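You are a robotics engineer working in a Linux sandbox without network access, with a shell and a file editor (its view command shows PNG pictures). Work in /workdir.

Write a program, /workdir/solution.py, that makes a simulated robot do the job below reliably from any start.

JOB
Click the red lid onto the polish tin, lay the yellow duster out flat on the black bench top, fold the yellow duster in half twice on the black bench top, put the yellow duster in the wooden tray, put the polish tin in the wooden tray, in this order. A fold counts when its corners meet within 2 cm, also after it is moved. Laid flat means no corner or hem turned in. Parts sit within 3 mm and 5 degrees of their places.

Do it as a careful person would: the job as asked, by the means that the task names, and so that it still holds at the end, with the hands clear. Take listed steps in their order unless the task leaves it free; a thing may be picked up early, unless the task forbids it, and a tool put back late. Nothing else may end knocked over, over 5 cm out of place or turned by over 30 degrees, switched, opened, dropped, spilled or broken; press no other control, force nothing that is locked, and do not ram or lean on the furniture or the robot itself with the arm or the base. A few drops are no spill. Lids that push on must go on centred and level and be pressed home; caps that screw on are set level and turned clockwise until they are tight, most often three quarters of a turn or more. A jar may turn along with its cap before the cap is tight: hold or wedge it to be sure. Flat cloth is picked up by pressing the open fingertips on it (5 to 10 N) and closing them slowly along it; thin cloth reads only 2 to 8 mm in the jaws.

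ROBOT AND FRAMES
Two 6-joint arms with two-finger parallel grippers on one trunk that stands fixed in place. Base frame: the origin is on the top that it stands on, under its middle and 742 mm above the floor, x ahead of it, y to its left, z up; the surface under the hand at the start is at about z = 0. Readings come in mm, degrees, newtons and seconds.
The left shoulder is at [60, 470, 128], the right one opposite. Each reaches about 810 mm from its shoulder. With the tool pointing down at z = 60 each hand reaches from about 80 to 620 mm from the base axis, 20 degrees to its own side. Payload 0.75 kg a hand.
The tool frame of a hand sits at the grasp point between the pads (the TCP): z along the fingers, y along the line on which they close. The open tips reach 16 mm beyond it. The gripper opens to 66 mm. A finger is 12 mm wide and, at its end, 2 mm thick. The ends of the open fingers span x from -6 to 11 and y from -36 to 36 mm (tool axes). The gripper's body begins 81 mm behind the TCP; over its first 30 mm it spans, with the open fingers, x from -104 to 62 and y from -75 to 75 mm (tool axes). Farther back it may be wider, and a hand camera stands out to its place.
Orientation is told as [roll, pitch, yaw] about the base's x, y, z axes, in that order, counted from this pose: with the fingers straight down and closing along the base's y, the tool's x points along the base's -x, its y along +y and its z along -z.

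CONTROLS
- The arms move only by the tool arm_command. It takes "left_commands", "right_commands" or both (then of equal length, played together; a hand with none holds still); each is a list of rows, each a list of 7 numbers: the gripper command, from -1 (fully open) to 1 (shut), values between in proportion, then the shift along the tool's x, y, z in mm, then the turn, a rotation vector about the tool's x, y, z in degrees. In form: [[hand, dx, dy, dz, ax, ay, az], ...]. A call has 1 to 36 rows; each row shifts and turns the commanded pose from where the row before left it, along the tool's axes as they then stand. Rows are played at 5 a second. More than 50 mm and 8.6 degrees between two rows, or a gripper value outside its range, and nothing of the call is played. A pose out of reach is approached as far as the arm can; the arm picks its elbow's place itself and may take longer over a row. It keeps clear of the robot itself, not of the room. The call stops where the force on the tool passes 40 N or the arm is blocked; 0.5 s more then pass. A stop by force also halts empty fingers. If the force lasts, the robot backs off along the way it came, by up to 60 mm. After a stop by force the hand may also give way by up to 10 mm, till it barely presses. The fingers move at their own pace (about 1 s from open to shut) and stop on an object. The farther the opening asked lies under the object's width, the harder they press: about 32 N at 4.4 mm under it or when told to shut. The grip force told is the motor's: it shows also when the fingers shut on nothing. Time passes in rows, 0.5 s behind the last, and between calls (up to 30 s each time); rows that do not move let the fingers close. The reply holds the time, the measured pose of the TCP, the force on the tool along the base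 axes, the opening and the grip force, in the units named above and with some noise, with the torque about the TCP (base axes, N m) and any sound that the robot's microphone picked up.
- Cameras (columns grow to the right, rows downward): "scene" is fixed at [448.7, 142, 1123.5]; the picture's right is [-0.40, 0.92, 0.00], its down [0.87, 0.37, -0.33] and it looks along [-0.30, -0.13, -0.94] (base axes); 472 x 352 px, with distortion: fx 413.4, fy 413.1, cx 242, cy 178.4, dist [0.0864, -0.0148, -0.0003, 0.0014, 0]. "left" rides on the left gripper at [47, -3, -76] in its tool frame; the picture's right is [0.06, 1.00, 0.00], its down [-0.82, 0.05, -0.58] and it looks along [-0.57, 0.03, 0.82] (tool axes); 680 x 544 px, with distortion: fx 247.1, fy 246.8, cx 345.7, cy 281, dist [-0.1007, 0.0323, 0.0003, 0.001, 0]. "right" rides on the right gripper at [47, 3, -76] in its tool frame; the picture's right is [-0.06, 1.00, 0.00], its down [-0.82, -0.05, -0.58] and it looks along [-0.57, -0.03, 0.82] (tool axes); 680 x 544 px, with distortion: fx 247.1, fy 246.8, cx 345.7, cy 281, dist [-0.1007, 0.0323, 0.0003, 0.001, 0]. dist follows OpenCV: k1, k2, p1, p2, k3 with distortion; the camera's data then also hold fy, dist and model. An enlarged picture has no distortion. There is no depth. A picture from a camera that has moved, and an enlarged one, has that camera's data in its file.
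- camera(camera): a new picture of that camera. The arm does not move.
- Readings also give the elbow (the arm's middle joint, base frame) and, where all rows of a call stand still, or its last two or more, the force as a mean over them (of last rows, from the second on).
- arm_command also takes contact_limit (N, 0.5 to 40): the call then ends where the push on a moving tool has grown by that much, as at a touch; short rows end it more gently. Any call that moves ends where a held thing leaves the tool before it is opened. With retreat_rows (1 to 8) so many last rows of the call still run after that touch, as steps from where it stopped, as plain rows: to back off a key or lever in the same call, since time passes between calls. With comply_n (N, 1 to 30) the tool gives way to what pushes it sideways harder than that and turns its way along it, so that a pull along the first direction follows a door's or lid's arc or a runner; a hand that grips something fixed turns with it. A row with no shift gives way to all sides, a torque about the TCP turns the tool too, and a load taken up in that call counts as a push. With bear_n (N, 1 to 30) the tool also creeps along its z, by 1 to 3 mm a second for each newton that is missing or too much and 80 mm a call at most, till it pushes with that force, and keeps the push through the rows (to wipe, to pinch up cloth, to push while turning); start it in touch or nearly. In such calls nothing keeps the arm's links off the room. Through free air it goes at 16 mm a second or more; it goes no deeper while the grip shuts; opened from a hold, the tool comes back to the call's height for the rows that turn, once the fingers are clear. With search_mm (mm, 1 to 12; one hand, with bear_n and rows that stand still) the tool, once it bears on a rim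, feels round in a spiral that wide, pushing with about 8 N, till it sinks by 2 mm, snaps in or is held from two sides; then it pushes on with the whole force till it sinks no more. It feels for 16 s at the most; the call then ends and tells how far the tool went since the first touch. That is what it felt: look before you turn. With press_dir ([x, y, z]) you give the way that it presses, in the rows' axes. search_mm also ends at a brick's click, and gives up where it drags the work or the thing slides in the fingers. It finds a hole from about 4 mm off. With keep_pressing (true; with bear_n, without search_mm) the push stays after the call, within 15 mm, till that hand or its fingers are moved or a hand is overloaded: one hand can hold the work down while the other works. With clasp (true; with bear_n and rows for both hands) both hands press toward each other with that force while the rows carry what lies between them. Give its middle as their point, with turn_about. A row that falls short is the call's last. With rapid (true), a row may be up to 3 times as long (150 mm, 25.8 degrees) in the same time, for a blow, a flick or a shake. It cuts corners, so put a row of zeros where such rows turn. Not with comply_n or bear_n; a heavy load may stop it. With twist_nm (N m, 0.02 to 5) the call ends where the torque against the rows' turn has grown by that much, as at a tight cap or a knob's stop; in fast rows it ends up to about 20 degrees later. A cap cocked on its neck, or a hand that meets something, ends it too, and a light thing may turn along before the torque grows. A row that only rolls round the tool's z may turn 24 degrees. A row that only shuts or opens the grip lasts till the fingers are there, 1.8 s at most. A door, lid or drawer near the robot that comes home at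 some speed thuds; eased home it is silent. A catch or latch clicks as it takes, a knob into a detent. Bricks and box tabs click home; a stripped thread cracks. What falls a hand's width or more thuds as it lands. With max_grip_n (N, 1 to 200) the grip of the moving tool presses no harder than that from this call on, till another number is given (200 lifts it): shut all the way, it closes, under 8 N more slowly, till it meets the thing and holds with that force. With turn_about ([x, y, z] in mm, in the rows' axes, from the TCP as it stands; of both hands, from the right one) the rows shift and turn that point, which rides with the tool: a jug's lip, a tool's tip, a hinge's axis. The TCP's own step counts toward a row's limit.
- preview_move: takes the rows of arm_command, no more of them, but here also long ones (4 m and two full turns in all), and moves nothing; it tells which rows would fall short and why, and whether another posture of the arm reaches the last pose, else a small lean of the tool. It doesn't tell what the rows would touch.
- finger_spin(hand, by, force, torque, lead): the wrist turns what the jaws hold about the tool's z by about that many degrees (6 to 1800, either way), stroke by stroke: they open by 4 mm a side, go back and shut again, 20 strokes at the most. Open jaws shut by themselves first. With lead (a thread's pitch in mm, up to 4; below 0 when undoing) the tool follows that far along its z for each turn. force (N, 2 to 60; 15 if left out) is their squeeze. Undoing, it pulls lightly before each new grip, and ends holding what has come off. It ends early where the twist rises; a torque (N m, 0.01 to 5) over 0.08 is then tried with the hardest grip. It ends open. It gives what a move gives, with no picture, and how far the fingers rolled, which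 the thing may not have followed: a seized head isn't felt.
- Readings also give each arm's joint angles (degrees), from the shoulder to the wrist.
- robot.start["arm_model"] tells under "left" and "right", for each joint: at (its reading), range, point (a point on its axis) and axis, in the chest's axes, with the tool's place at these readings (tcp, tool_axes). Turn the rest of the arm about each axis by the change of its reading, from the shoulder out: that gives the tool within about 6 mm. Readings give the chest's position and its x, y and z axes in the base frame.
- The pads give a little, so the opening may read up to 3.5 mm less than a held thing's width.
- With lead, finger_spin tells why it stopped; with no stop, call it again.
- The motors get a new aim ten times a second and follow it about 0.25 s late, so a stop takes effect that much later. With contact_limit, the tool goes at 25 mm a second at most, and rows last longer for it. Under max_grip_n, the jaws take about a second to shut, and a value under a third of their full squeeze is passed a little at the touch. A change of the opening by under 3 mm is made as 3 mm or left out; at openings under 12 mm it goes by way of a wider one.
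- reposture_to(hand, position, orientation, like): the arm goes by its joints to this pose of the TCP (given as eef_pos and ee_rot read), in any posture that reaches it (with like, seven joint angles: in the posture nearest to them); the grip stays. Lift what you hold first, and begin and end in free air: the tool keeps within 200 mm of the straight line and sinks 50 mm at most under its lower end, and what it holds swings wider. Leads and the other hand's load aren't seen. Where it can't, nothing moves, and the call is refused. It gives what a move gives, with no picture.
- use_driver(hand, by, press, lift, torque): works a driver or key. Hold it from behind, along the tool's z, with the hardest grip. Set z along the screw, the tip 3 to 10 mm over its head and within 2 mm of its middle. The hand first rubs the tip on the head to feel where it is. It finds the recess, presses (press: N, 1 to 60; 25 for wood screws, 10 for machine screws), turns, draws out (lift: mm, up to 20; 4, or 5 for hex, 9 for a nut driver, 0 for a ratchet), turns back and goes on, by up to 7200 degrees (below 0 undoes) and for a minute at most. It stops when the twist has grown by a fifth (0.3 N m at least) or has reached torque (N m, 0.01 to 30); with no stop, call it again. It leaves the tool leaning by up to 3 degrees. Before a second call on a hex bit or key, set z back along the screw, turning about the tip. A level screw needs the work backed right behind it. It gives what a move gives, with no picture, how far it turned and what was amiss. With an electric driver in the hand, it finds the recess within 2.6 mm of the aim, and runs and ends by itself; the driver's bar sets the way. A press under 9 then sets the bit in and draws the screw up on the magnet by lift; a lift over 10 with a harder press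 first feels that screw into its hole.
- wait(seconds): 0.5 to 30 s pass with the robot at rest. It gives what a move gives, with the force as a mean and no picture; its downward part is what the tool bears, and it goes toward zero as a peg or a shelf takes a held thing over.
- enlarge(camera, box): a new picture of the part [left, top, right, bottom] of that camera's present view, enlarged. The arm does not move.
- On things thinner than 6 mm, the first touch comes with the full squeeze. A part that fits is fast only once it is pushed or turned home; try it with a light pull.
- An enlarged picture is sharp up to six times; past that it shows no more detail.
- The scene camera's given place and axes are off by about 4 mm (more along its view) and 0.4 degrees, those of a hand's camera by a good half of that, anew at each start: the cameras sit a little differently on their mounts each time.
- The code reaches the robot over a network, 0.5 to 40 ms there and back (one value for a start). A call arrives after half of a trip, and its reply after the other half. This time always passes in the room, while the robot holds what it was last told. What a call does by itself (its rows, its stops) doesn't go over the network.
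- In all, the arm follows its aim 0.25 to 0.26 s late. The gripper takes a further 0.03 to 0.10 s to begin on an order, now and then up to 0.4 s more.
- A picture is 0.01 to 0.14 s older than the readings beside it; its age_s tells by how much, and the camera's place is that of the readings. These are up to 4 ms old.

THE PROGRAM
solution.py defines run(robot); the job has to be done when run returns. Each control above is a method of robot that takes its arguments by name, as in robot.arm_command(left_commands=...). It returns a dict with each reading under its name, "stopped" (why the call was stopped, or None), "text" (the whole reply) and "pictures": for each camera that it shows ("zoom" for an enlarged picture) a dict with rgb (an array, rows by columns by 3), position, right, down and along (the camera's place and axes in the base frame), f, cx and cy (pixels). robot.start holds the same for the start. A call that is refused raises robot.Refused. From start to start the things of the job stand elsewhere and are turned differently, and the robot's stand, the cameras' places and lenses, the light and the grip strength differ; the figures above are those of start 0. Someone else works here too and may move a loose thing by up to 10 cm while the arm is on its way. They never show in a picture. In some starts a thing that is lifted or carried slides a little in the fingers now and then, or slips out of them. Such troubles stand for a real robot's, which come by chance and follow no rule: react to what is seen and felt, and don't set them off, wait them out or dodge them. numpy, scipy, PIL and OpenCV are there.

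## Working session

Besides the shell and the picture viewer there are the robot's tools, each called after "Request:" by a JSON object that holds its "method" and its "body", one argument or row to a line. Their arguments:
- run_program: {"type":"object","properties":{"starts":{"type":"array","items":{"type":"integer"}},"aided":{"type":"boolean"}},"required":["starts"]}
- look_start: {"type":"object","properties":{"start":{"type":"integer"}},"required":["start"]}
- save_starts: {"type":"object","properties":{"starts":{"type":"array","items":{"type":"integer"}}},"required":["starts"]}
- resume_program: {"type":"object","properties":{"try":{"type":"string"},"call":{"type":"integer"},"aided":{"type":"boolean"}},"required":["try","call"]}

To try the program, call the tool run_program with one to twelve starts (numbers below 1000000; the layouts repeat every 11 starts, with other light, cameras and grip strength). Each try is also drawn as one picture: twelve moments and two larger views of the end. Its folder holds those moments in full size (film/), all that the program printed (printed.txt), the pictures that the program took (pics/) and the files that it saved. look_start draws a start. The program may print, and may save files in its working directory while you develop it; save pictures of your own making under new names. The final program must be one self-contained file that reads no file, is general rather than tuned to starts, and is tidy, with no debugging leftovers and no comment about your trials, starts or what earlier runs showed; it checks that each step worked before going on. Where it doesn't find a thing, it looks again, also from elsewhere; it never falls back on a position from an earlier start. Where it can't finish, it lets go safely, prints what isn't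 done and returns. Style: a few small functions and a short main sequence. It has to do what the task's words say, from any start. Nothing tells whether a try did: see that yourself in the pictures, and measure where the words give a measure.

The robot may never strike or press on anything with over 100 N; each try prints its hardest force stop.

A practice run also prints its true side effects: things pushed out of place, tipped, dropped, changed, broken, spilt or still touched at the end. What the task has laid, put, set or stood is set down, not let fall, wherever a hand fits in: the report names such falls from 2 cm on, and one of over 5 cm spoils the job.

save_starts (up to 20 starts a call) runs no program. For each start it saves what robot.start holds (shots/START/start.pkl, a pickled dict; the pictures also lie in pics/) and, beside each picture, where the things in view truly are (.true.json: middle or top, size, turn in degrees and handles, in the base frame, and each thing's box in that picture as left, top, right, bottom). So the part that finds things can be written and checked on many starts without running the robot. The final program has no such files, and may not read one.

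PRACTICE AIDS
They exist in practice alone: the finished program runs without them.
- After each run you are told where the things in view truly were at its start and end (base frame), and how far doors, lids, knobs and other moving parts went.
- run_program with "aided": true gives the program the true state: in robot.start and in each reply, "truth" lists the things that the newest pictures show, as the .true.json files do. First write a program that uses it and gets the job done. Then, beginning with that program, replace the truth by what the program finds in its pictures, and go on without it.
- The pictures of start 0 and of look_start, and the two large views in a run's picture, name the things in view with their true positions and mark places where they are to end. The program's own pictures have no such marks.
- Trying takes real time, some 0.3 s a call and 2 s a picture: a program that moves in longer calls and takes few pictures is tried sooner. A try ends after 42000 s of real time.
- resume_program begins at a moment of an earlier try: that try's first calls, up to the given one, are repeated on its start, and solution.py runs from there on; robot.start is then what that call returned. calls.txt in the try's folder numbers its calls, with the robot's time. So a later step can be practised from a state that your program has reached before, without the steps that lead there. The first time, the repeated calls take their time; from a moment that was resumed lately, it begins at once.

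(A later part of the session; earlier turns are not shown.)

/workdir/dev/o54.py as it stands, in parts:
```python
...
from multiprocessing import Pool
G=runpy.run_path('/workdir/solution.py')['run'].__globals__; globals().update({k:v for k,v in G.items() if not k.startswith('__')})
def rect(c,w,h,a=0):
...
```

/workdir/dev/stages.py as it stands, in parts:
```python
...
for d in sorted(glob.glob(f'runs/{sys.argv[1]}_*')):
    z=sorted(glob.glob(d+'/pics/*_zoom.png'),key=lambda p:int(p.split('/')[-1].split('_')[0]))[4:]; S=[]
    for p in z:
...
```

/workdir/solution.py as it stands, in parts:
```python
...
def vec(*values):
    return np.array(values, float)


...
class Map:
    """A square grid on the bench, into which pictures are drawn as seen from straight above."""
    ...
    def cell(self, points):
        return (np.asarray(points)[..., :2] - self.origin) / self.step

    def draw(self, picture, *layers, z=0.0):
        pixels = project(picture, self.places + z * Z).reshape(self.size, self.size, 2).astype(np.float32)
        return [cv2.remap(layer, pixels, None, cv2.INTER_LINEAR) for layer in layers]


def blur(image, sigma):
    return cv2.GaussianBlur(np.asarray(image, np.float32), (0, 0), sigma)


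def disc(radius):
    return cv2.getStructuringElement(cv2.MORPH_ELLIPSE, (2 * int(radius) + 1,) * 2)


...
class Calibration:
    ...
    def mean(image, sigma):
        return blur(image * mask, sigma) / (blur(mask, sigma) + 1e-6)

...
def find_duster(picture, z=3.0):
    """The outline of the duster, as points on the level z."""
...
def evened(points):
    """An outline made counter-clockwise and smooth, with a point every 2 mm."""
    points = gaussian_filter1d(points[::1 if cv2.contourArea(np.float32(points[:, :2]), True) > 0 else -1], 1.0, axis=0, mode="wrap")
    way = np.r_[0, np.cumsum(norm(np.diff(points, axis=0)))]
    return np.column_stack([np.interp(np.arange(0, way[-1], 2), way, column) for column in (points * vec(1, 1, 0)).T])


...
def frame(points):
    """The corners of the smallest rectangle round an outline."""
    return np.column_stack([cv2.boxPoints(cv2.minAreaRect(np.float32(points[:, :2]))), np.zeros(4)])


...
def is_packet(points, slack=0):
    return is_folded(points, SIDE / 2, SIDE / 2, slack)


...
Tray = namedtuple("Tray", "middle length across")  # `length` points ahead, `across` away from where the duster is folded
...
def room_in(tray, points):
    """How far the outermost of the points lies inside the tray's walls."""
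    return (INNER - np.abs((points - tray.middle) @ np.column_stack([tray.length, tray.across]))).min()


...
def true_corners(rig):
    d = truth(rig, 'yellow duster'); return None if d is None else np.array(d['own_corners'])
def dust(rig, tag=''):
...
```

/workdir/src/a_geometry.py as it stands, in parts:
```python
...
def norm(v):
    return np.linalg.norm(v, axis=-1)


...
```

View /workdir/v/z.png

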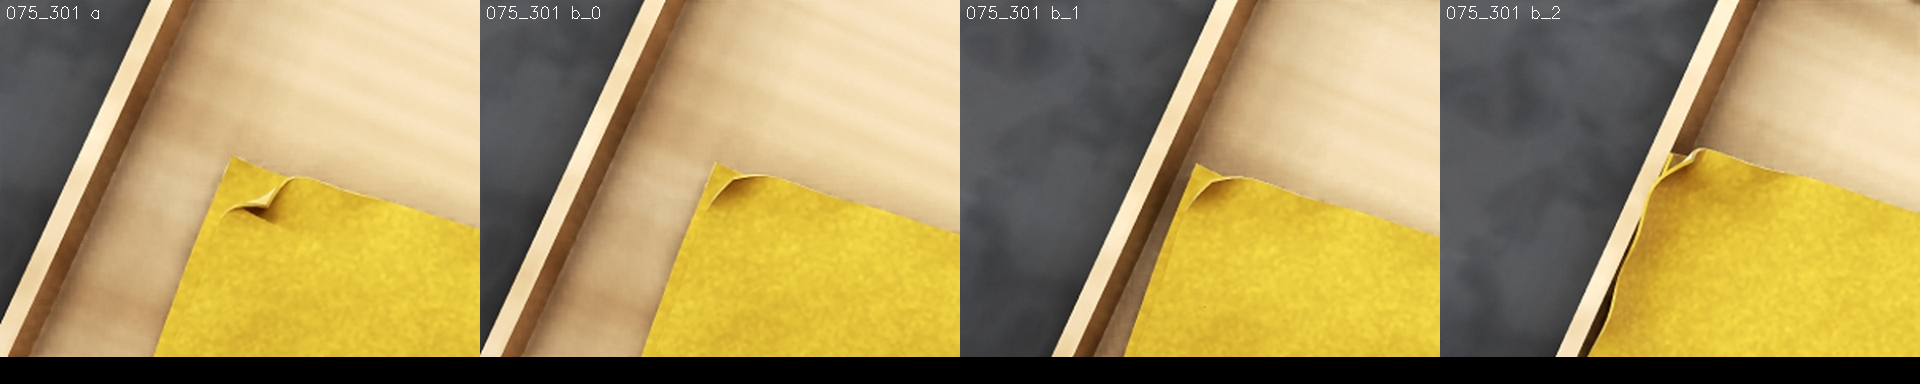

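```bash
cd /workdir; for r in 070 071 072 073 074; do echo == $r; grep -h "duster" runs/${r}_start301/log.txt | sed -E 's/cover=.*frame=\[[^]]*\]//' | cut -c1-230; done; for d in runs/068_*; do echo $d; grep "duster LIE" $d/log.txt | tail -5 | sed -E 's/cover=.*frame=\[[^]]*\]//' | cut -c1-200; done | tail -80
```

```text
== 070
   duster LIE 1 t=475  [[110, 2, 1], [117, -2, 21], [115, 1, 22], [113, 2, 6]] open 0.27 top 22.0 pairs 6 all 22 xy 8
   duster a_bench [[110, 2, 1], [117, -2, 21], [115, 1, 22], [113, 2, 6]] open 0.27 top 22.0 pairs 6 all 22 xy 8
   duster LIE 2 t=501  [[421, 26, -8], [425, 20, 13], [431, 24, 10], [425, 23, 2]] open 0.27 top 17.0 pairs 11 all 22 xy 10
   duster shut t=514 goal [[412.8, -2.9, 8.0], [412.8, -112.8, 8.0]] tips [[413.1, -4.4, 17.1], [411.0, -113.6, 13.6]] w=[4.3, 5.6] [[419, 22, 16], [422, 13, 26], [421, 19, 25], [418, 18, 19]] open 0.25 top 28.0 pairs 6 all 14 xy 
   duster hang w=[4.0, 5.3] [[92, 267, 177], [88, 260, 186], [89, 266, 185], [89, 265, 179]] open 0.06 top 187.0 pairs 6 all 12 xy 8
   duster followed [[92, 267, 177], [88, 260, 186], [89, 266, 185], [89, 265, 179]] open 0.06 top 187.0 pairs 6 all 12 xy 8
   duster down t=523 goal [[245.9, 228.1, 23.0], [236.3, 118.6, 23.0]] tips [[240.4, 227.5, 22.5], [232.5, 117.5, 26.5]] w=[5.0, 5.3] [[246, 251, 21], [244, 245, 34], [245, 251, 32], [245, 250, 25]] open 0.24 top 43.0 pairs 6 all 
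   duster followed [[247, 251, 21], [244, 245, 34], [245, 251, 32], [245, 250, 25]] open 0.24 top 43.0 pairs 6 all 15 xy 7
   duster LIE 3 t=529  [[255, 253, 7], [260, 248, 18], [260, 253, 18], [257, 252, 11]] open 0.27 top 20.0 pairs 5 all 13 xy 7
   duster LIE 4 t=529  [[255, 253, 7], [260, 248, 18], [260, 253, 18], [257, 252, 11]] open 0.27 top 20.0 pairs 5 all 13 xy 7
   duster c_tray [[255, 253, 7], [260, 248, 18], [260, 253, 18], [257, 252, 11]] open 0.27 top 20.0 pairs 5 all 13 xy 7
   duster LIE 5 t=546  [[279, 279, 7], [287, 276, 23], [285, 279, 18], [282, 278, 10]] open 0.26 top 23.0 pairs 6 all 18 xy 9
   duster d_ironed0 [[279, 279, 7], [287, 276, 23], [285, 279, 18], [282, 278, 10]] open 0.26 top 23.0 pairs 6 all 18 xy 9
   duster LIE 6 t=559  [[300, 300, 7], [315, 297, 28], [304, 299, 26], [303, 299, 11]] open 0.26 top 28.0 pairs 11 all 26 xy 15
   duster d_ironed1 [[300, 300, 7], [315, 297, 28], [304, 299, 26], [303, 299, 11]] open 0.26 top 28.0 pairs 11 all 26 xy 15
   duster e_later [[300, 300, 7], [315, 297, 28], [304, 299, 26], [303, 299, 11]] open 0.26 top 28.0 pairs 11 all 26 xy 15
== 071
   duster LIE 1 t=441  [[110, 2, 1], [117, -2, 21], [115, 1, 22], [113, 2, 6]] open 0.27 top 22.0 pairs 6 all 22 xy 8
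   duster a_bench [[110, 2, 1], [117, -2, 21], [115, 1, 22], [113, 2, 6]] open 0.27 top 22.0 pairs 6 all 22 xy 8
   duster skimmed [[110, 2, 1], [115, 2, 15], [112, 4, 15], [112, 2, 5]] open 0.27 top 17.0 pairs 4 all 15 xy 5
   duster pressed [[110, 1, 1], [114, 2, 8], [110, 5, 6], [112, 1, 3]] open 0.27 top 17.0 pairs 5 all 8 xy 5
   duster LIE 2 t=458  [[110, 2, 1], [116, 4, 16], [112, 4, 16], [113, 1, 6]] open 0.27 top 16.0 pairs 6 all 16 xy 6
   duster b_0 [[110, 2, 1], [116, 4, 16], [112, 4, 16], [113, 1, 6]] open 0.27 top 16.0 pairs 6 all 16 xy 6
   duster skimmed [[110, 2, 1], [115, 5, 14], [112, 5, 14], [112, 1, 5]] open 0.27 top 15.0 pairs 5 all 14 xy 6
   duster pressed [[110, -4, 0], [114, -1, 6], [110, 0, 2], [112, -4, 1]] open 0.26 top 18.0 pairs 6 all 8 xy 5
   duster LIE 3 t=476  [[109, 4, 1], [115, 8, 15], [111, 8, 15], [112, 4, 6]] open 0.27 top 15.0 pairs 6 all 16 xy 7
   duster b_1 [[109, 4, 1], [115, 8, 15], [111, 8, 15], [112, 4, 6]] open 0.27 top 15.0 pairs 6 all 16 xy 7
   duster skimmed [[109, 4, 1], [114, 10, 14], [110, 8, 15], [112, 4, 5]] open 0.27 top 15.0 pairs 5 all 15 xy 8
   duster pressed [[110, 0, 1], [114, 6, 9], [110, 5, 9], [112, 0, 3]] open 0.27 top 19.0 pairs 4 all 11 xy 7
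   duster LIE 4 t=492  [[110, 7, 1], [114, 13, 13], [110, 11, 13], [112, 7, 5]] open 0.27 top 15.0 pairs 4 all 14 xy 7
   duster b_2 [[110, 7, 1], [114, 13, 13], [110, 11, 13], [112, 7, 5]] open 0.27 top 15.0 pairs 4 all 14 xy 7
== 072
   duster LIE 1 t=441  [[110, 2, 1], [117, -2, 21], [115, 1, 22], [113, 2, 6]] open 0.27 top 22.0 pairs 6 all 22 xy 8
   duster LIE 2 t=458  [[419, 28, -12], [428, 24, 12], [433, 28, 7], [427, 26, -1]] open 0.27 top 17.0 pairs 14 all 26 xy 14
   duster shut t=472 goal [[412.8, -7.7, 8.0], [412.8, -110.1, 8.0]] tips [[412.2, -8.4, 19.7], [412.2, -109.1, 15.3]] w=[4.0, 5.3] [[419, 25, 17], [396, 10, 41], [419, 23, 28], [419, 22, 22]] open 0.25 top 41.0 pairs 29 all 36 xy
   duster hang w=[4.0, 5.0] [[92, 267, 180], [59, 138, 61], [83, 268, 187], [85, 265, 183]] open 0.1 top 190.0 pairs 179 all 183 xy 133
   duster down t=482 goal [[243.2, 220.8, 23.0], [233.9, 118.8, 23.0]] tips [[238.9, 219.8, 23.8], [230.7, 118.5, 28.0]] w=[4.0, 5.0] [[247, 252, 23], [132, 117, 19], [240, 254, 31], [242, 251, 26]] open 0.23 top 47.0 pairs 175 al
   duster LIE 3 t=488  [[255, 253, 7], [130, 117, 18], [255, 254, 20], [255, 252, 13]] open 0.26 top 41.0 pairs 185 all 185 xy 185
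   duster LIE 4 t=488  [[255, 253, 7], [130, 117, 18], [255, 254, 20], [255, 252, 13]] open 0.26 top 41.0 pairs 185 all 185 xy 185
   duster c_tray [[255, 253, 7], [130, 117, 18], [255, 254, 20], [255, 252, 13]] open 0.26 top 41.0 pairs 185 all 185 xy 185
   duster skimmed [[255, 253, 7], [130, 117, 18], [256, 254, 18], [255, 252, 13]] open 0.26 top 41.0 pairs 185 all 186 xy 186
   duster pressed [[255, 253, 7], [130, 117, 18], [257, 254, 11], [256, 252, 9]] open 0.26 top 41.0 pairs 185 all 187 xy 187
   duster LIE 5 t=502  [[255, 253, 9], [130, 117, 18], [256, 254, 17], [255, 252, 12]] open 0.26 top 41.0 pairs 185 all 186 xy 186
   duster d_patted [[255, 253, 9], [130, 117, 18], [256, 254, 17], [255, 252, 12]] open 0.26 top 41.0 pairs 185 all 186 xy 186
== 073
   duster LIE 1 t=441  [[110, 2, 1], [117, -2, 21], [115, 1, 22], [113, 2, 6]] open 0.27 top 22.0 pairs 6 all 22 xy 8
   duster LIE 2 t=458  [[418, 28, -12], [428, 24, 12], [433, 27, 7], [427, 26, -1]] open 0.27 top 17.0 pairs 14 all 26 xy 15
   duster st0 front [440.   -5.3  48.2] rear [394.3  -6.6  94.8] w=65.3 [[418, 28, -12], [428, 24, 12], [433, 27, 7], [427, 26, -1]] open 0.27 top 17.0 pairs 14 all 26 xy 15
   duster st1a front [448.5 -10.3 -24.2] rear [402.3 -10.1  21.9] w=65.3 [[418, 28, -12], [428, 24, 12], [433, 27, 7], [427, 26, -1]] open 0.27 top 17.0 pairs 14 all 26 xy 15
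   duster st1b front [445.7  -7.3 -25.7] rear [399.4  -7.3  20.4] w=65.3 [[419, 29, -11], [429, 24, 13], [433, 28, 6], [427, 27, 0]] open 0.27 top 15.0 pairs 14 all 26 xy 14
   duster st2 front [418.4  -6.3 -25.6] rear [372.4  -6.   20.7] w=65.3 [[419, 29, -11], [429, 24, 13], [433, 28, 6], [427, 27, 0]] open 0.27 top 15.0 pairs 14 all 26 xy 14
   duster st3 front [420.8  -8.1  -8.3] rear [374.4  -8.   37.6] w=65.3 [[422, 28, -9], [428, 21, 19], [428, 25, 20], [427, 26, 4]] open 0.27 top 20.0 pairs 14 all 30 xy 9
   duster st4 front [420.6  -8.1   8.1] rear [374.3  -7.9  54.1] w=65.3 [[425, 28, 6], [423, 22, 26], [420, 27, 26], [422, 26, 14]] open 0.27 top 26.0 pairs 9 all 21 xy 6
   duster st5 front [416.9  -7.4  17.7] rear [370.3  -7.6  63.4] w=65.3 [[418, 27, 20], [406, 16, 40], [408, 24, 36], [414, 25, 25]] open 0.26 top 40.0 pairs 9 all 26 xy 16
   duster st6 front [414.8  -9.9  24.4] rear [383.5  -9.4  54.8] w=43.6 [[407, 19, 31], [385, -2, 41], [398, 13, 45], [404, 17, 35]] open 0.25 top 45.0 pairs 20 all 32 xy 30
   duster st7 front [413.2  -8.7  11.6] rear [398.   -8.6  26.7] w=21.4 [[417, 24, 12], [380, 0, 32], [392, 17, 25], [413, 23, 18]] open 0.26 top 33.0 pairs 22 all 48 xy 44
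   duster st8 front [412.2 -10.6  12. ] rear [408.7 -10.6  15.6] w=5.0 [[418, 21, 11], [383, -20, 5], [397, 10, 15], [418, 22, 14]] open 0.25 top 28.0 pairs 35 all 55 xy 55
== 074
   duster LIE 1 t=441  [[110, 2, 1], [117, -2, 21], [115, 1, 22], [113, 2, 6]] open 0.27 top 22.0 pairs 6 all 22 xy 8
   duster LIE 2 t=458  [[419, 28, -10], [427, 24, 13], [432, 28, 8], [426, 26, 0]] open 0.27 top 16.0 pairs 12 all 25 xy 13
   duster shut t=471 goal [[412.8, -7.7, 3.0], [412.8, -110.1, 3.0]] tips [[410.8, -9.4, 15.9], [412.1, -108.9, 11.3]] w=[4.3, 5.6] [[420, 26, 15], [423, 20, 29], [423, 27, 28], [421, 23, 22]] open 0.25 top 31.0 pairs 8 all 16 xy 
   duster hang w=[4.3, 5.3] [[89, 266, 183], [85, 261, 194], [87, 267, 193], [88, 264, 187]] open 0.07 top 196.0 pairs 6 all 13 xy 6
   duster down t=480 goal [[243.8, 220.9, 23.0], [233.7, 119.0, 23.0]] tips [[238.3, 217.4, 26.0], [230.1, 118.2, 26.5]] w=[4.3, 5.3] [[248, 252, 29], [244, 247, 42], [246, 253, 41], [246, 249, 35]] open 0.24 top 48.0 pairs 7 all 
   duster LIE 3 t=486  [[264, 251, 7], [265, 246, 24], [269, 252, 19], [266, 250, 11]] open 0.27 top 24.0 pairs 9 all 18 xy 7
   duster LIE 4 t=486  [[264, 251, 7], [265, 246, 24], [269, 252, 19], [266, 250, 11]] open 0.27 top 24.0 pairs 9 all 18 xy 7
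   duster c_tray [[264, 251, 7], [265, 246, 24], [269, 252, 19], [266, 250, 11]] open 0.27 top 24.0 pairs 9 all 18 xy 7
runs/068_start262
   duster LIE 14 t=373  [[423, 86, -4], [412, 85, 1], [427, 78, -4], [426, 85, 5]] open 0.25 top 20.0 pairs 12 all 17 xy 17
   duster LIE 15 t=401  [[262, 316, 12], [247, 312, 8], [265, 313, 9], [262, 312, 18]] open 0.26 top 27.0 pairs 16 all 18 xy 18
   duster LIE 16 t=401  [[262, 316, 12], [247, 312, 8], [265, 313, 9], [262, 312, 18]] open 0.26 top 27.0 pairs 16 all 18 xy 18
   duster LIE 17 t=423  [[262, 316, 12], [247, 312, 8], [265, 313, 9], [262, 312, 18]] open 0.26 top 27.0 pairs 16 all 18 xy 18
   duster LIE 18 t=446  [[262, 316, 12], [247, 312, 8], [265, 313, 9], [262, 312, 18]] open 0.26 top 27.0 pairs 16 all 18 xy 18
runs/068_start263
   duster LIE 23 t=622  [[425, 102, 1], [425, 102, -3], [429, 106, 4], [425, 108, 4]] open 0.27 top 14.0 pairs 4 all 9 xy 6
   duster LIE 24 t=651  [[241, 330, 12], [242, 331, 8], [242, 332, 17], [240, 332, 14]] open 0.26 top 24.0 pairs 4 all 9 xy 2
   duster LIE 25 t=651  [[241, 330, 12], [242, 331, 8], [242, 332, 17], [240, 332, 14]] open 0.26 top 24.0 pairs 4 all 9 xy 2
   duster LIE 26 t=673  [[241, 330, 12], [242, 331, 8], [242, 332, 17], [240, 332, 14]] open 0.26 top 24.0 pairs 4 all 9 xy 2
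   duster LIE 27 t=697  [[241, 330, 12], [242, 331, 8], [242, 332, 17], [240, 332, 14]] open 0.26 top 24.0 pairs 4 all 9 xy 2
runs/068_start264
   duster LIE 26 t=781  [[419, 84, 9], [434, 82, 3], [426, 85, -14], [424, 83, 8]] open 0.26 top 21.0 pairs 19 all 24 xy 15
   duster LIE 27 t=810  [[246, 302, 16], [257, 302, 15], [256, 303, 7], [248, 299, 17]] open 0.26 top 33.0 pairs 8 all 13 xy 11
   duster LIE 28 t=810  [[246, 302, 16], [257, 302, 15], [256, 303, 7], [248, 299, 17]] open 0.26 top 33.0 pairs 8 all 13 xy 11
   duster LIE 29 t=832  [[246, 302, 16], [257, 302, 15], [256, 303, 7], [248, 299, 17]] open 0.26 top 33.0 pairs 8 all 13 xy 11
   duster LIE 30 t=855  [[246, 302, 16], [257, 302, 15], [256, 303, 7], [248, 299, 17]] open 0.26 top 33.0 pairs 8 all 13 xy 11
runs/068_start265
   duster LIE 14 t=406  [[427, 100, -1], [427, 93, -1], [428, 93, 0], [422, 101, 0]] open 0.27 top 17.0 pairs 5 all 10 xy 10
   duster LIE 15 t=435  [[261, 319, 14], [260, 315, 11], [260, 315, 13], [257, 320, 12]] open 0.27 top 22.0 pairs 5 all 6 xy 6
   duster LIE 16 t=435  [[261, 319, 14], [260, 315, 11], [260, 315, 13], [257, 320, 12]] open 0.27 top 22.0 pairs 5 all 6 xy 6
   duster LIE 17 t=456  [[261, 319, 14], [260, 315, 11], [260, 315, 13], [257, 320, 12]] open 0.27 top 22.0 pairs 5 all 6 xy 6
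   duster LIE 18 t=476  [[261, 319, 14], [260, 315, 11], [260, 315, 13], [257, 320, 12]] open 0.27 top 22.0 pairs 5 all 6 xy 6
runs/068_start266
   duster LIE 32 t=961  [[422, -207, -58], [394, 40, 1], [185, 35, 1], [181, -168, 1]] open 0.72 top 25.0 pairs 251 all 344 xy 339
   duster LIE 33 t=978  [[371, -231, 8], [312, 29, 1], [102, 41, 1], [88, -159, 1]] open 0.82 top 22.0 pairs 267 all 383 xy 383
   duster LIE 34 t=1018  [[98, -313, 12], [330, -265, 18], [358, 1, 1], [144, -41, 1]] open 0.82 top 24.0 pairs 237 all 408 xy 408
   duster LIE 35 t=1058  [[197, 28, 1], [206, -205, 20], [409, -277, -49], [400, -71, -57]] open 0.68 top 27.0 pairs 233 all 375 xy 371
   duster LIE 36 t=1076  [[61, 35, 1], [70, -200, 20], [327, -283, 1], [352, -73, 1]] open 0.84 top 25.0 pairs 236 all 415 xy 415
runs/068_start267
   duster LIE 29 t=749  [[426, 113, -3], [429, 118, 3], [428, 113, 11], [422, 108, -8]] open 0.27 top 18.0 pairs 9 all 21 xy 12
   duster LIE 30 t=782  [[208, 282, 11], [210, 287, 12], [206, 282, 20], [207, 279, 7]] open 0.26 top 21.0 pairs 10 all 13 xy 9
   duster LIE 31 t=782  [[208, 282, 11], [210, 287, 12], [206, 282, 20], [207, 279, 7]] open 0.26 top 21.0 pairs 10 all 13 xy 9
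   duster LIE 32 t=803  [[208, 282, 11], [210, 287, 12], [206, 282, 20], [207, 279, 7]] open 0.26 top 21.0 pairs 10 all 13 xy 9
   duster LIE 33 t=825  [[208, 282, 11], [210, 287, 12], [206, 282, 20], [207, 279, 7]] open 0.26 top 21.0 pairs 10 all 13 xy 9
runs/068_start268
   duster LIE 15 t=498  [[427, 33, 5], [429, 22, -3], [429, 22, -2], [424, 33, 4]] open 0.26 top 17.0 pairs 3 all 14 xy 12
   duster LIE 16 t=526  [[277, 251, 14], [279, 244, 10], [278, 244, 11], [275, 252, 13]] open 0.26 top 23.0 pairs 2 all 9 xy 9
   duster LIE 17 t=526  [[277, 251, 14], [279, 244, 10], [278, 244, 11], [275, 252, 13]] open 0.26 top 23.0 pairs 2 all 9 xy 9
   duster LIE 18 t=549  [[277, 251, 14], [279, 244, 10], [278, 244, 11], [275, 252, 13]] open 0.26 top 23.0 pairs 2 all 9 xy 9
   duster LIE 19 t=572  [[277, 251, 14], [279, 244, 10], [278, 244, 11], [275, 252, 13]] open 0.26 top 23.0 pairs 2 all 9 xy 9
runs/068_start269
   duster LIE 12 t=397  [[430, 103, -11], [431, 102, -5], [429, 108, -4], [432, 107, 6]] open 0.26 top 17.0 pairs 10 all 18 xy 6
   duster LIE 13 t=426  [[215, 329, 7], [214, 328, 14], [211, 333, 14], [212, 330, 20]] open 0.26 top 23.0 pairs 7 all 13 xy 6
   duster LIE 14 t=426  [[215, 329, 7], [214, 328, 14], [211, 333, 14], [212, 330, 20]] open 0.26 top 23.0 pairs 7 all 13 xy 6
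   duster LIE 15 t=453  [[215, 329, 7], [214, 328, 14], [211, 333, 14], [212, 330, 20]] open 0.26 top 23.0 pairs 7 all 13 xy 6
   duster LIE 16 t=480  [[215, 329, 7], [214, 328, 14], [211, 333, 14], [212, 330, 20]] open 0.26 top 23.0 pairs 7 all 13 xy 6
runs/068_start270
   duster LIE 42 t=1147  [[423, 114, 10], [421, 108, 6], [428, 108, -1], [430, 101, -2]] open 0.25 top 16.0 pairs 7 all 19 xy 15
   duster LIE 43 t=1179  [[176, 285, 16], [175, 281, 13], [180, 279, 11], [183, 276, 11]] open 0.26 top 28.0 pairs 5 all 12 xy 11
   duster LIE 44 t=1179  [[176, 285, 16], [175, 281, 13], [180, 279, 11], [183, 276, 11]] open 0.26 top 28.0 pairs 5 all 12 xy 11
   duster LIE 45 t=1201  [[176, 285, 16], [175, 281, 13], [180, 279, 11], [183, 276, 11]] open 0.26 top 28.0 pairs 5 all 12 xy 11
   duster LIE 46 t=1226  [[176, 285, 16], [175, 281, 13], [180, 279, 11], [183, 276, 11]] open 0.26 top 28.0 pairs 5 all 12 xy 11
runs/068_start271
   duster LIE 44 t=1010  [[79, -11, 1], [78, 261, 1], [325, 355, 1], [363, 72, 1]] open 0.98 top 12.0 pairs 286 all 441 xy 441
   duster LIE 45 t=1028  [[79, -11, 1], [78, 261, 1], [325, 355, 1], [361, 70, 1]] open 0.98 top 12.0 pairs 287 all 441 xy 441
   duster LIE 46 t=1061  [[477, 41, 2], [210, 71, 1], [146, 330, 1], [425, 301, 3]] open 0.96 top 14.0 pairs 267 all 439 xy 439
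   duster LIE 47 t=1078  [[392, 34, 4], [121, 67, 1], [61, 332, 1], [343, 304, 2]] open 0.97 top 12.0 pairs 274 all 445 xy 445
   duster LIE 48 t=1094  [[392, 34, 4], [121, 67, 1], [62, 332, 1], [341, 306, 1]] open 0.96 top 12.0 pairs 277 all 445 xy 445
runs/068_start272
   duster LIE 18 t=514  [[431, 88, 2], [431, 83, 6], [431, 73, -13], [432, 70, -11]] open 0.26 top 19.0 pairs 6 all 22 xy 18
   duster LIE 19 t=542  [[229, 288, 7], [224, 284, 11], [187, 173, 7], [158, 202, 7]] open 0.27 top 35.0 pairs 41 all 122 xy 122
   duster LIE 20 t=542  [[229, 288, 7], [224, 284, 11], [187, 173, 7], [158, 202, 7]] open 0.27 top 35.0 pairs 41 all 122 xy 122
   duster LIE 21 t=563  [[229, 288, 7], [224, 284, 11], [187, 173, 7], [158, 202, 7]] open 0.27 top 35.0 pairs 41 all 122 xy 122
   duster LIE 22 t=584  [[229, 288, 7], [224, 284, 11], [187, 173, 7], [158, 202, 7]] open 0.27 top 35.0 pairs 41 all 122 xy 122
runs/068_start273
   duster LIE 18 t=533  [[424, 100, 0], [424, 92, 5], [425, 100, -7], [425, 97, -5]] open 0.26 top 32.0 pairs 9 all 14 xy 8
   duster LIE 19 t=562  [[240, 310, 13], [241, 302, 15], [244, 310, 7], [243, 308, 9]] open 0.26 top 28.0 pairs 8 all 12 xy 9
   duster LIE 20 t=562  [[240, 310, 13], [241, 302, 15], [244, 310, 7], [243, 308, 9]] open 0.26 top 28.0 pairs 8 all 12 xy 9
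   duster LIE 21 t=584  [[240, 310, 13], [241, 302, 15], [244, 310, 7], [243, 308, 9]] open 0.26 top 28.0 pairs 8 all 12 xy 9
   duster LIE 22 t=606  [[240, 310, 13], [241, 302, 15], [244, 310, 7], [243, 308, 9]] open 0.26 top 28.0 pairs 8 all 12 xy 9
```

```bash
cd /workdir; sed -n 185,237p src/a_geometry.py; cat > /tmp/lines.py <<'E'
import glob,cv2,numpy as np,sys,json,runpy,pickle
G=runpy.run_path('/workdir/solution.py')['run'].__globals__; globals().update({k:v for k,v in G.items() if not k.startswith('__') and k not in ('log',)})
def load(p):
    d=json.load(open(p[:-4]+'.json')); d={k:(np.array(v,float) if isinstance(v,list) else v) for k,v in d.items()}; d['rgb']=cv2.imread(p)[...,::-1].copy(); d['camera']='scene'; return d
items=[]
for t in sorted(glob.glob('runs/06[3-8]_*/t_*lie.pkl')+glob.glob('runs/07*/t_*lie.pkl')):
    P,tr,_=pickle.load(open(t,'rb'))
    if tr is None or not is_packet(P,6): continue
    C=np.array(tr['own_corners']); 
    if items and items[-1][4] is not None and np.abs(items[-1][4]-C).max()<1.5: continue
    items.append((t[5:8]+t[14:17]+' '+t.split('/')[-1][2:4],pickle.load(open(t.replace('/t_','/k_'),'rb')),P,norm(C[:,None]-C).max(),C))
for d in sorted(glob.glob('runs/069_*')):
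    z=sorted(glob.glob(d+'/pics/*_zoom.png'),key=lambda p:int(p.split('/')[-1].split('_')[0]))
    pic=load(z[-2]); items.append((d[5:8]+d[14:17],pic,evened(find_duster(pic,10)),-1,None))
pickle.dump(items,open('/tmp/items.pkl','wb')); print(len(items))
E
python3 /tmp/lines.py
```

```text
    ways = rays(picture, pixels)
    return picture["position"] + ways * ((z - picture["position"][2]) / np.minimum(ways[:, 2:], -1e-3))


class Map:
    """A square grid on the bench, into which pictures are drawn as seen from straight above."""

    def __init__(self, middle, half, step):
        self.origin, self.step = np.asarray(middle[:2]) - half, step
        self.size = int(2 * half / step)
        self.places = self.place(np.stack(np.meshgrid(range(self.size), range(self.size)), -1))

    def place(self, cells, z=0.0):
        flat = self.origin + np.asarray(cells, float) * self.step
        return np.concatenate([flat, np.full_like(flat[..., :1], z)], -1)

    def cell(self, points):
        return (np.asarray(points)[..., :2] - self.origin) / self.step

    def draw(self, picture, *layers, z=0.0):
        pixels = project(picture, self.places + z * Z).reshape(self.size, self.size, 2).astype(np.float32)
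        return [cv2.remap(layer, pixels, None, cv2.INTER_LINEAR) for layer in layers]


def blur(image, sigma):
    return cv2.GaussianBlur(np.asarray(image, np.float32), (0, 0), sigma)


def disc(radius):
    return cv2.getStructuringElement(cv2.MORPH_ELLIPSE, (2 * int(radius) + 1,) * 2)


def patches(mask, least=1):
    """The connected parts of a mask with at least so many pixels, the largest first."""
    total, labels, stats, _ = cv2.connectedComponentsWithStats(mask.astype(np.uint8))
    return [labels == i for i in sorted(range(1, total), key=lambda i: -stats[i, 4]) if stats[i, 4] >= least]


def outline(mask):
    contours = cv2.findContours(mask.astype(np.uint8), cv2.RETR_EXTERNAL, cv2.CHAIN_APPROX_NONE)[0]
    return max(contours, key=len)[:, 0].astype(float)


def past_fingers(picture):
    """Mask of the pixels that the open fingers leave free; all of them for the scene camera."""
    height, width = picture["rgb"].shape[:2]
    if picture["camera"] == "scene":
        return np.ones((height, width), np.uint8)
    rim = [(-1.8, -1.6), (1.8, -1.6), (1.8, -0.12), (1.1, -0.1), (0.3, -0.31), (0.24, -0.08), (0.55, 0.82), (0.68, 1.3),
           (-0.68, 1.3), (-0.57, 0.82), (-0.24, -0.08), (-0.29, -0.31), (-1.15, -0.14), (-1.8, -0.15)]
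    matrix = lens(picture)[0]
    return cv2.fillPoly(np.zeros((height, width), np.uint8), [np.int32(rim * matrix.diagonal()[:2] + matrix[:2, 2])], 1)

98
```

```bash
cd /workdir; cat > /tmp/lines2.py <<'E'
import glob,cv2,numpy as np,sys,json,runpy,pickle
G=runpy.run_path('/workdir/solution.py')['run'].__globals__; globals().update({k:v for k,v in G.items() if not k.startswith('__') and k not in ('log',)})
items=pickle.load(open('/tmp/items.pkl','rb')); T=[]
for name,pic,P,gap,C in items:
    z=10 if room_in(Tray(vec(200,200,0),X,Y),P.mean(0))>-1e9 and P[:,1].mean()>140 else 6
    grid=Map(frame(P).mean(0),120,1); shade,=grid.draw(pic,blur(pic['rgb'][...,:2].sum(2),1.0),z=z)
    inside=cv2.distanceTransform(cv2.fillPoly(np.zeros(shade.shape,np.uint8),[np.int32(grid.cell(P).round())],1),cv2.DIST_L2,3)
    dark=1-shade/cv2.morphologyEx(shade,cv2.MORPH_CLOSE,disc(5))
    sc=[int(((dark>th)&(inside>m)).sum()) for th,m in ((0.15,8),(0.15,12),(0.15,18),(0.15,25),(0.22,8),(0.22,12),(0.22,25))]
    print(name,round(gap),sc)
    im=cv2.cvtColor(np.uint8(np.clip(shade/np.median(shade[inside>5])*150,0,255)),cv2.COLOR_GRAY2BGR); im[(dark>0.15)&(inside>10)]=(0,0,255)
    cv2.putText(im,f'{name} {gap:.0f}',(2,14),0,0.5,(0,255,0),1); T.append(im)
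while len(T)%8: T.append(T[0]*0)
im=np.vstack([np.hstack(T[i:i+8]) for i in range(0,len(T),8)]); cv2.imwrite('v/z.png',im[:240*7]); cv2.imwrite('v/z2.png',im[240*7:])
E
python3 /tmp/lines2.py | awk '{printf "%s | ", $0; if (NR%2==0) print ""}'
```

```text
063250 21 15 [235, 69, 0, 0, 215, 62, 0] | 063250 22 16 [324, 157, 6, 0, 296, 143, 0] | 
063250 23 13 [174, 10, 0, 0, 149, 3, 0] | 063252 24 25 [0, 0, 0, 0, 0, 0, 0] | 
063252 25 25 [5, 0, 0, 0, 1, 0, 0] | 063252 26 27 [0, 0, 0, 0, 0, 0, 0] | 
063253 25 20 [657, 405, 180, 53, 529, 313, 38] | 063253 26 18 [713, 434, 130, 51, 538, 313, 3] | 
063254 19 16 [86, 1, 0, 0, 46, 0, 0] | 063254 20 15 [149, 8, 0, 0, 97, 4, 0] | 
063254 21 9 [23, 0, 0, 0, 9, 0, 0] | 063255 32 15 [113, 3, 0, 0, 109, 2, 0] | 
063255 33 15 [199, 44, 0, 0, 188, 40, 0] | 063255 34 13 [158, 18, 0, 0, 149, 15, 0] | 
063256 32 25 [516, 297, 176, 0, 331, 194, 0] | 063258 24 25 [20, 0, 0, 0, 0, 0, 0] | 
063258 25 24 [150, 50, 0, 0, 134, 46, 0] | 063258 26 21 [223, 111, 0, 0, 199, 101, 0] | 
063259 18 12 [0, 0, 0, 0, 0, 0, 0] | 063259 19 13 [29, 0, 0, 0, 15, 0, 0] | 
063259 20 41 [141, 5, 0, 0, 91, 0, 0] | 063261 17 24 [575, 364, 38, 0, 408, 300, 0] | 
063261 18 24 [720, 447, 151, 0, 483, 323, 0] | 063261 19 22 [188, 134, 2, 0, 112, 99, 0] | 
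067261 05 12 [0, 0, 0, 0, 0, 0, 0] | 067261 06 9 [0, 0, 0, 0, 0, 0, 0] | 
067261 07 18 [0, 0, 0, 0, 0, 0, 0] | 067261 08 12 [0, 0, 0, 0, 0, 0, 0] | 
067261 09 9 [0, 0, 0, 0, 0, 0, 0] | 067261 10 9 [0, 0, 0, 0, 0, 0, 0] | 
068262 12 17 [0, 0, 0, 0, 0, 0, 0] | 068262 13 18 [0, 0, 0, 0, 0, 0, 0] | 
068262 14 17 [2, 0, 0, 0, 1, 0, 0] | 068262 15 18 [0, 0, 0, 0, 0, 0, 0] | 
068263 22 8 [0, 0, 0, 0, 0, 0, 0] | 068263 23 9 [0, 0, 0, 0, 0, 0, 0] | 
068263 24 9 [0, 0, 0, 0, 0, 0, 0] | 068264 25 20 [0, 0, 0, 0, 0, 0, 0] | 
068264 26 24 [0, 0, 0, 0, 0, 0, 0] | 068264 27 13 [25, 0, 0, 0, 0, 0, 0] | 
068265 13 10 [0, 0, 0, 0, 0, 0, 0] | 068265 14 10 [0, 0, 0, 0, 0, 0, 0] | 
068265 15 6 [0, 0, 0, 0, 0, 0, 0] | 068267 27 14 [0, 0, 0, 0, 0, 0, 0] | 
068267 28 14 [0, 0, 0, 0, 0, 0, 0] | 068267 29 21 [0, 0, 0, 0, 0, 0, 0] | 
068267 30 13 [0, 0, 0, 0, 0, 0, 0] | 068268 14 14 [0, 0, 0, 0, 0, 0, 0] | 
068268 15 14 [0, 0, 0, 0, 0, 0, 0] | 068268 16 9 [0, 0, 0, 0, 0, 0, 0] | 
068269 11 15 [0, 0, 0, 0, 0, 0, 0] | 068269 12 18 [0, 0, 0, 0, 0, 0, 0] | 
068269 13 13 [0, 0, 0, 0, 0, 0, 0] | 068270 13 25 [6, 0, 0, 0, 4, 0, 0] | 
068270 14 28 [0, 0, 0, 0, 0, 0, 0] | 068270 41 19 [0, 0, 0, 0, 0, 0, 0] | 
068270 42 19 [0, 0, 0, 0, 0, 0, 0] | 068270 43 12 [0, 0, 0, 0, 0, 0, 0] | 
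068272 17 20 [0, 0, 0, 0, 0, 0, 0] | 068272 18 22 [0, 0, 0, 0, 0, 0, 0] | 
068272 19 122 [0, 0, 0, 0, 0, 0, 0] | 068273 17 12 [77, 1, 1, 1, 48, 0, 0] | 
068273 18 14 [0, 0, 0, 0, 0, 0, 0] | 068273 19 12 [0, 0, 0, 0, 0, 0, 0] | 
070301 01 22 [41, 0, 0, 0, 38, 0, 0] | 070301 02 22 [3, 0, 0, 0, 0, 0, 0] | 
070301 03 13 [0, 0, 0, 0, 0, 0, 0] | 070301 05 18 [0, 0, 0, 0, 0, 0, 0] | 
070301 06 26 [7, 0, 0, 0, 4, 0, 0] | 071301 01 22 [43, 0, 0, 0, 39, 0, 0] | 
071301 02 16 [0, 0, 0, 0, 0, 0, 0] | 071301 03 16 [0, 0, 0, 0, 0, 0, 0] | 
071301 04 14 [0, 0, 0, 0, 0, 0, 0] | 072301 01 22 [43, 0, 0, 0, 39, 0, 0] | 
072301 02 26 [1, 0, 0, 0, 0, 0, 0] | 072301 03 185 [1586, 1312, 901, 257, 1136, 877, 58] | 
072301 05 186 [1606, 1336, 911, 251, 1167, 912, 49] | 073301 01 22 [43, 0, 0, 0, 39, 0, 0] | 
073301 02 26 [0, 0, 0, 0, 0, 0, 0] | 074301 01 22 [43, 0, 0, 0, 39, 0, 0] | 
074301 02 25 [1, 0, 0, 0, 0, 0, 0] | 074301 03 18 [0, 0, 0, 0, 0, 0, 0] | 
075301 01 27 [71, 31, 0, 0, 52, 28, 0] | 075301 02 22 [2, 0, 0, 0, 0, 0, 0] | 
075301 03 23 [3, 0, 0, 0, 1, 0, 0] | 075301 04 30 [3, 0, 0, 0, 0, 0, 0] | 
069300 -1 [0, 0, 0, 0, 0, 0, 0] | 069301 -1 [67, 27, 0, 0, 54, 24, 0] | 
069302 -1 [10, 0, 0, 0, 2, 0, 0] | 069303 -1 [0, 0, 0, 0, 0, 0, 0] | 
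069305 -1 [0, 0, 0, 0, 0, 0, 0] | 069306 -1 [0, 0, 0, 0, 0, 0, 0] | 
069307 -1 [111, 59, 1, 0, 67, 44, 0] | 069308 -1 [0, 0, 0, 0, 0, 0, 0] | 
069309 -1 [0, 0, 0, 0, 0, 0, 0] | 069310 -1 [0, 0, 0, 0, 0, 0, 0] | 
069311 -1 [4, 0, 0, 0, 0, 0, 0] | 069312 -1 [0, 0, 0, 0, 0, 0, 0] | /tmp/lines2.py:8: RuntimeWarning: invalid value encountered in divide
  dark=1-shade/cv2.morphologyEx(shade,cv2.MORPH_CLOSE,disc(5))
```

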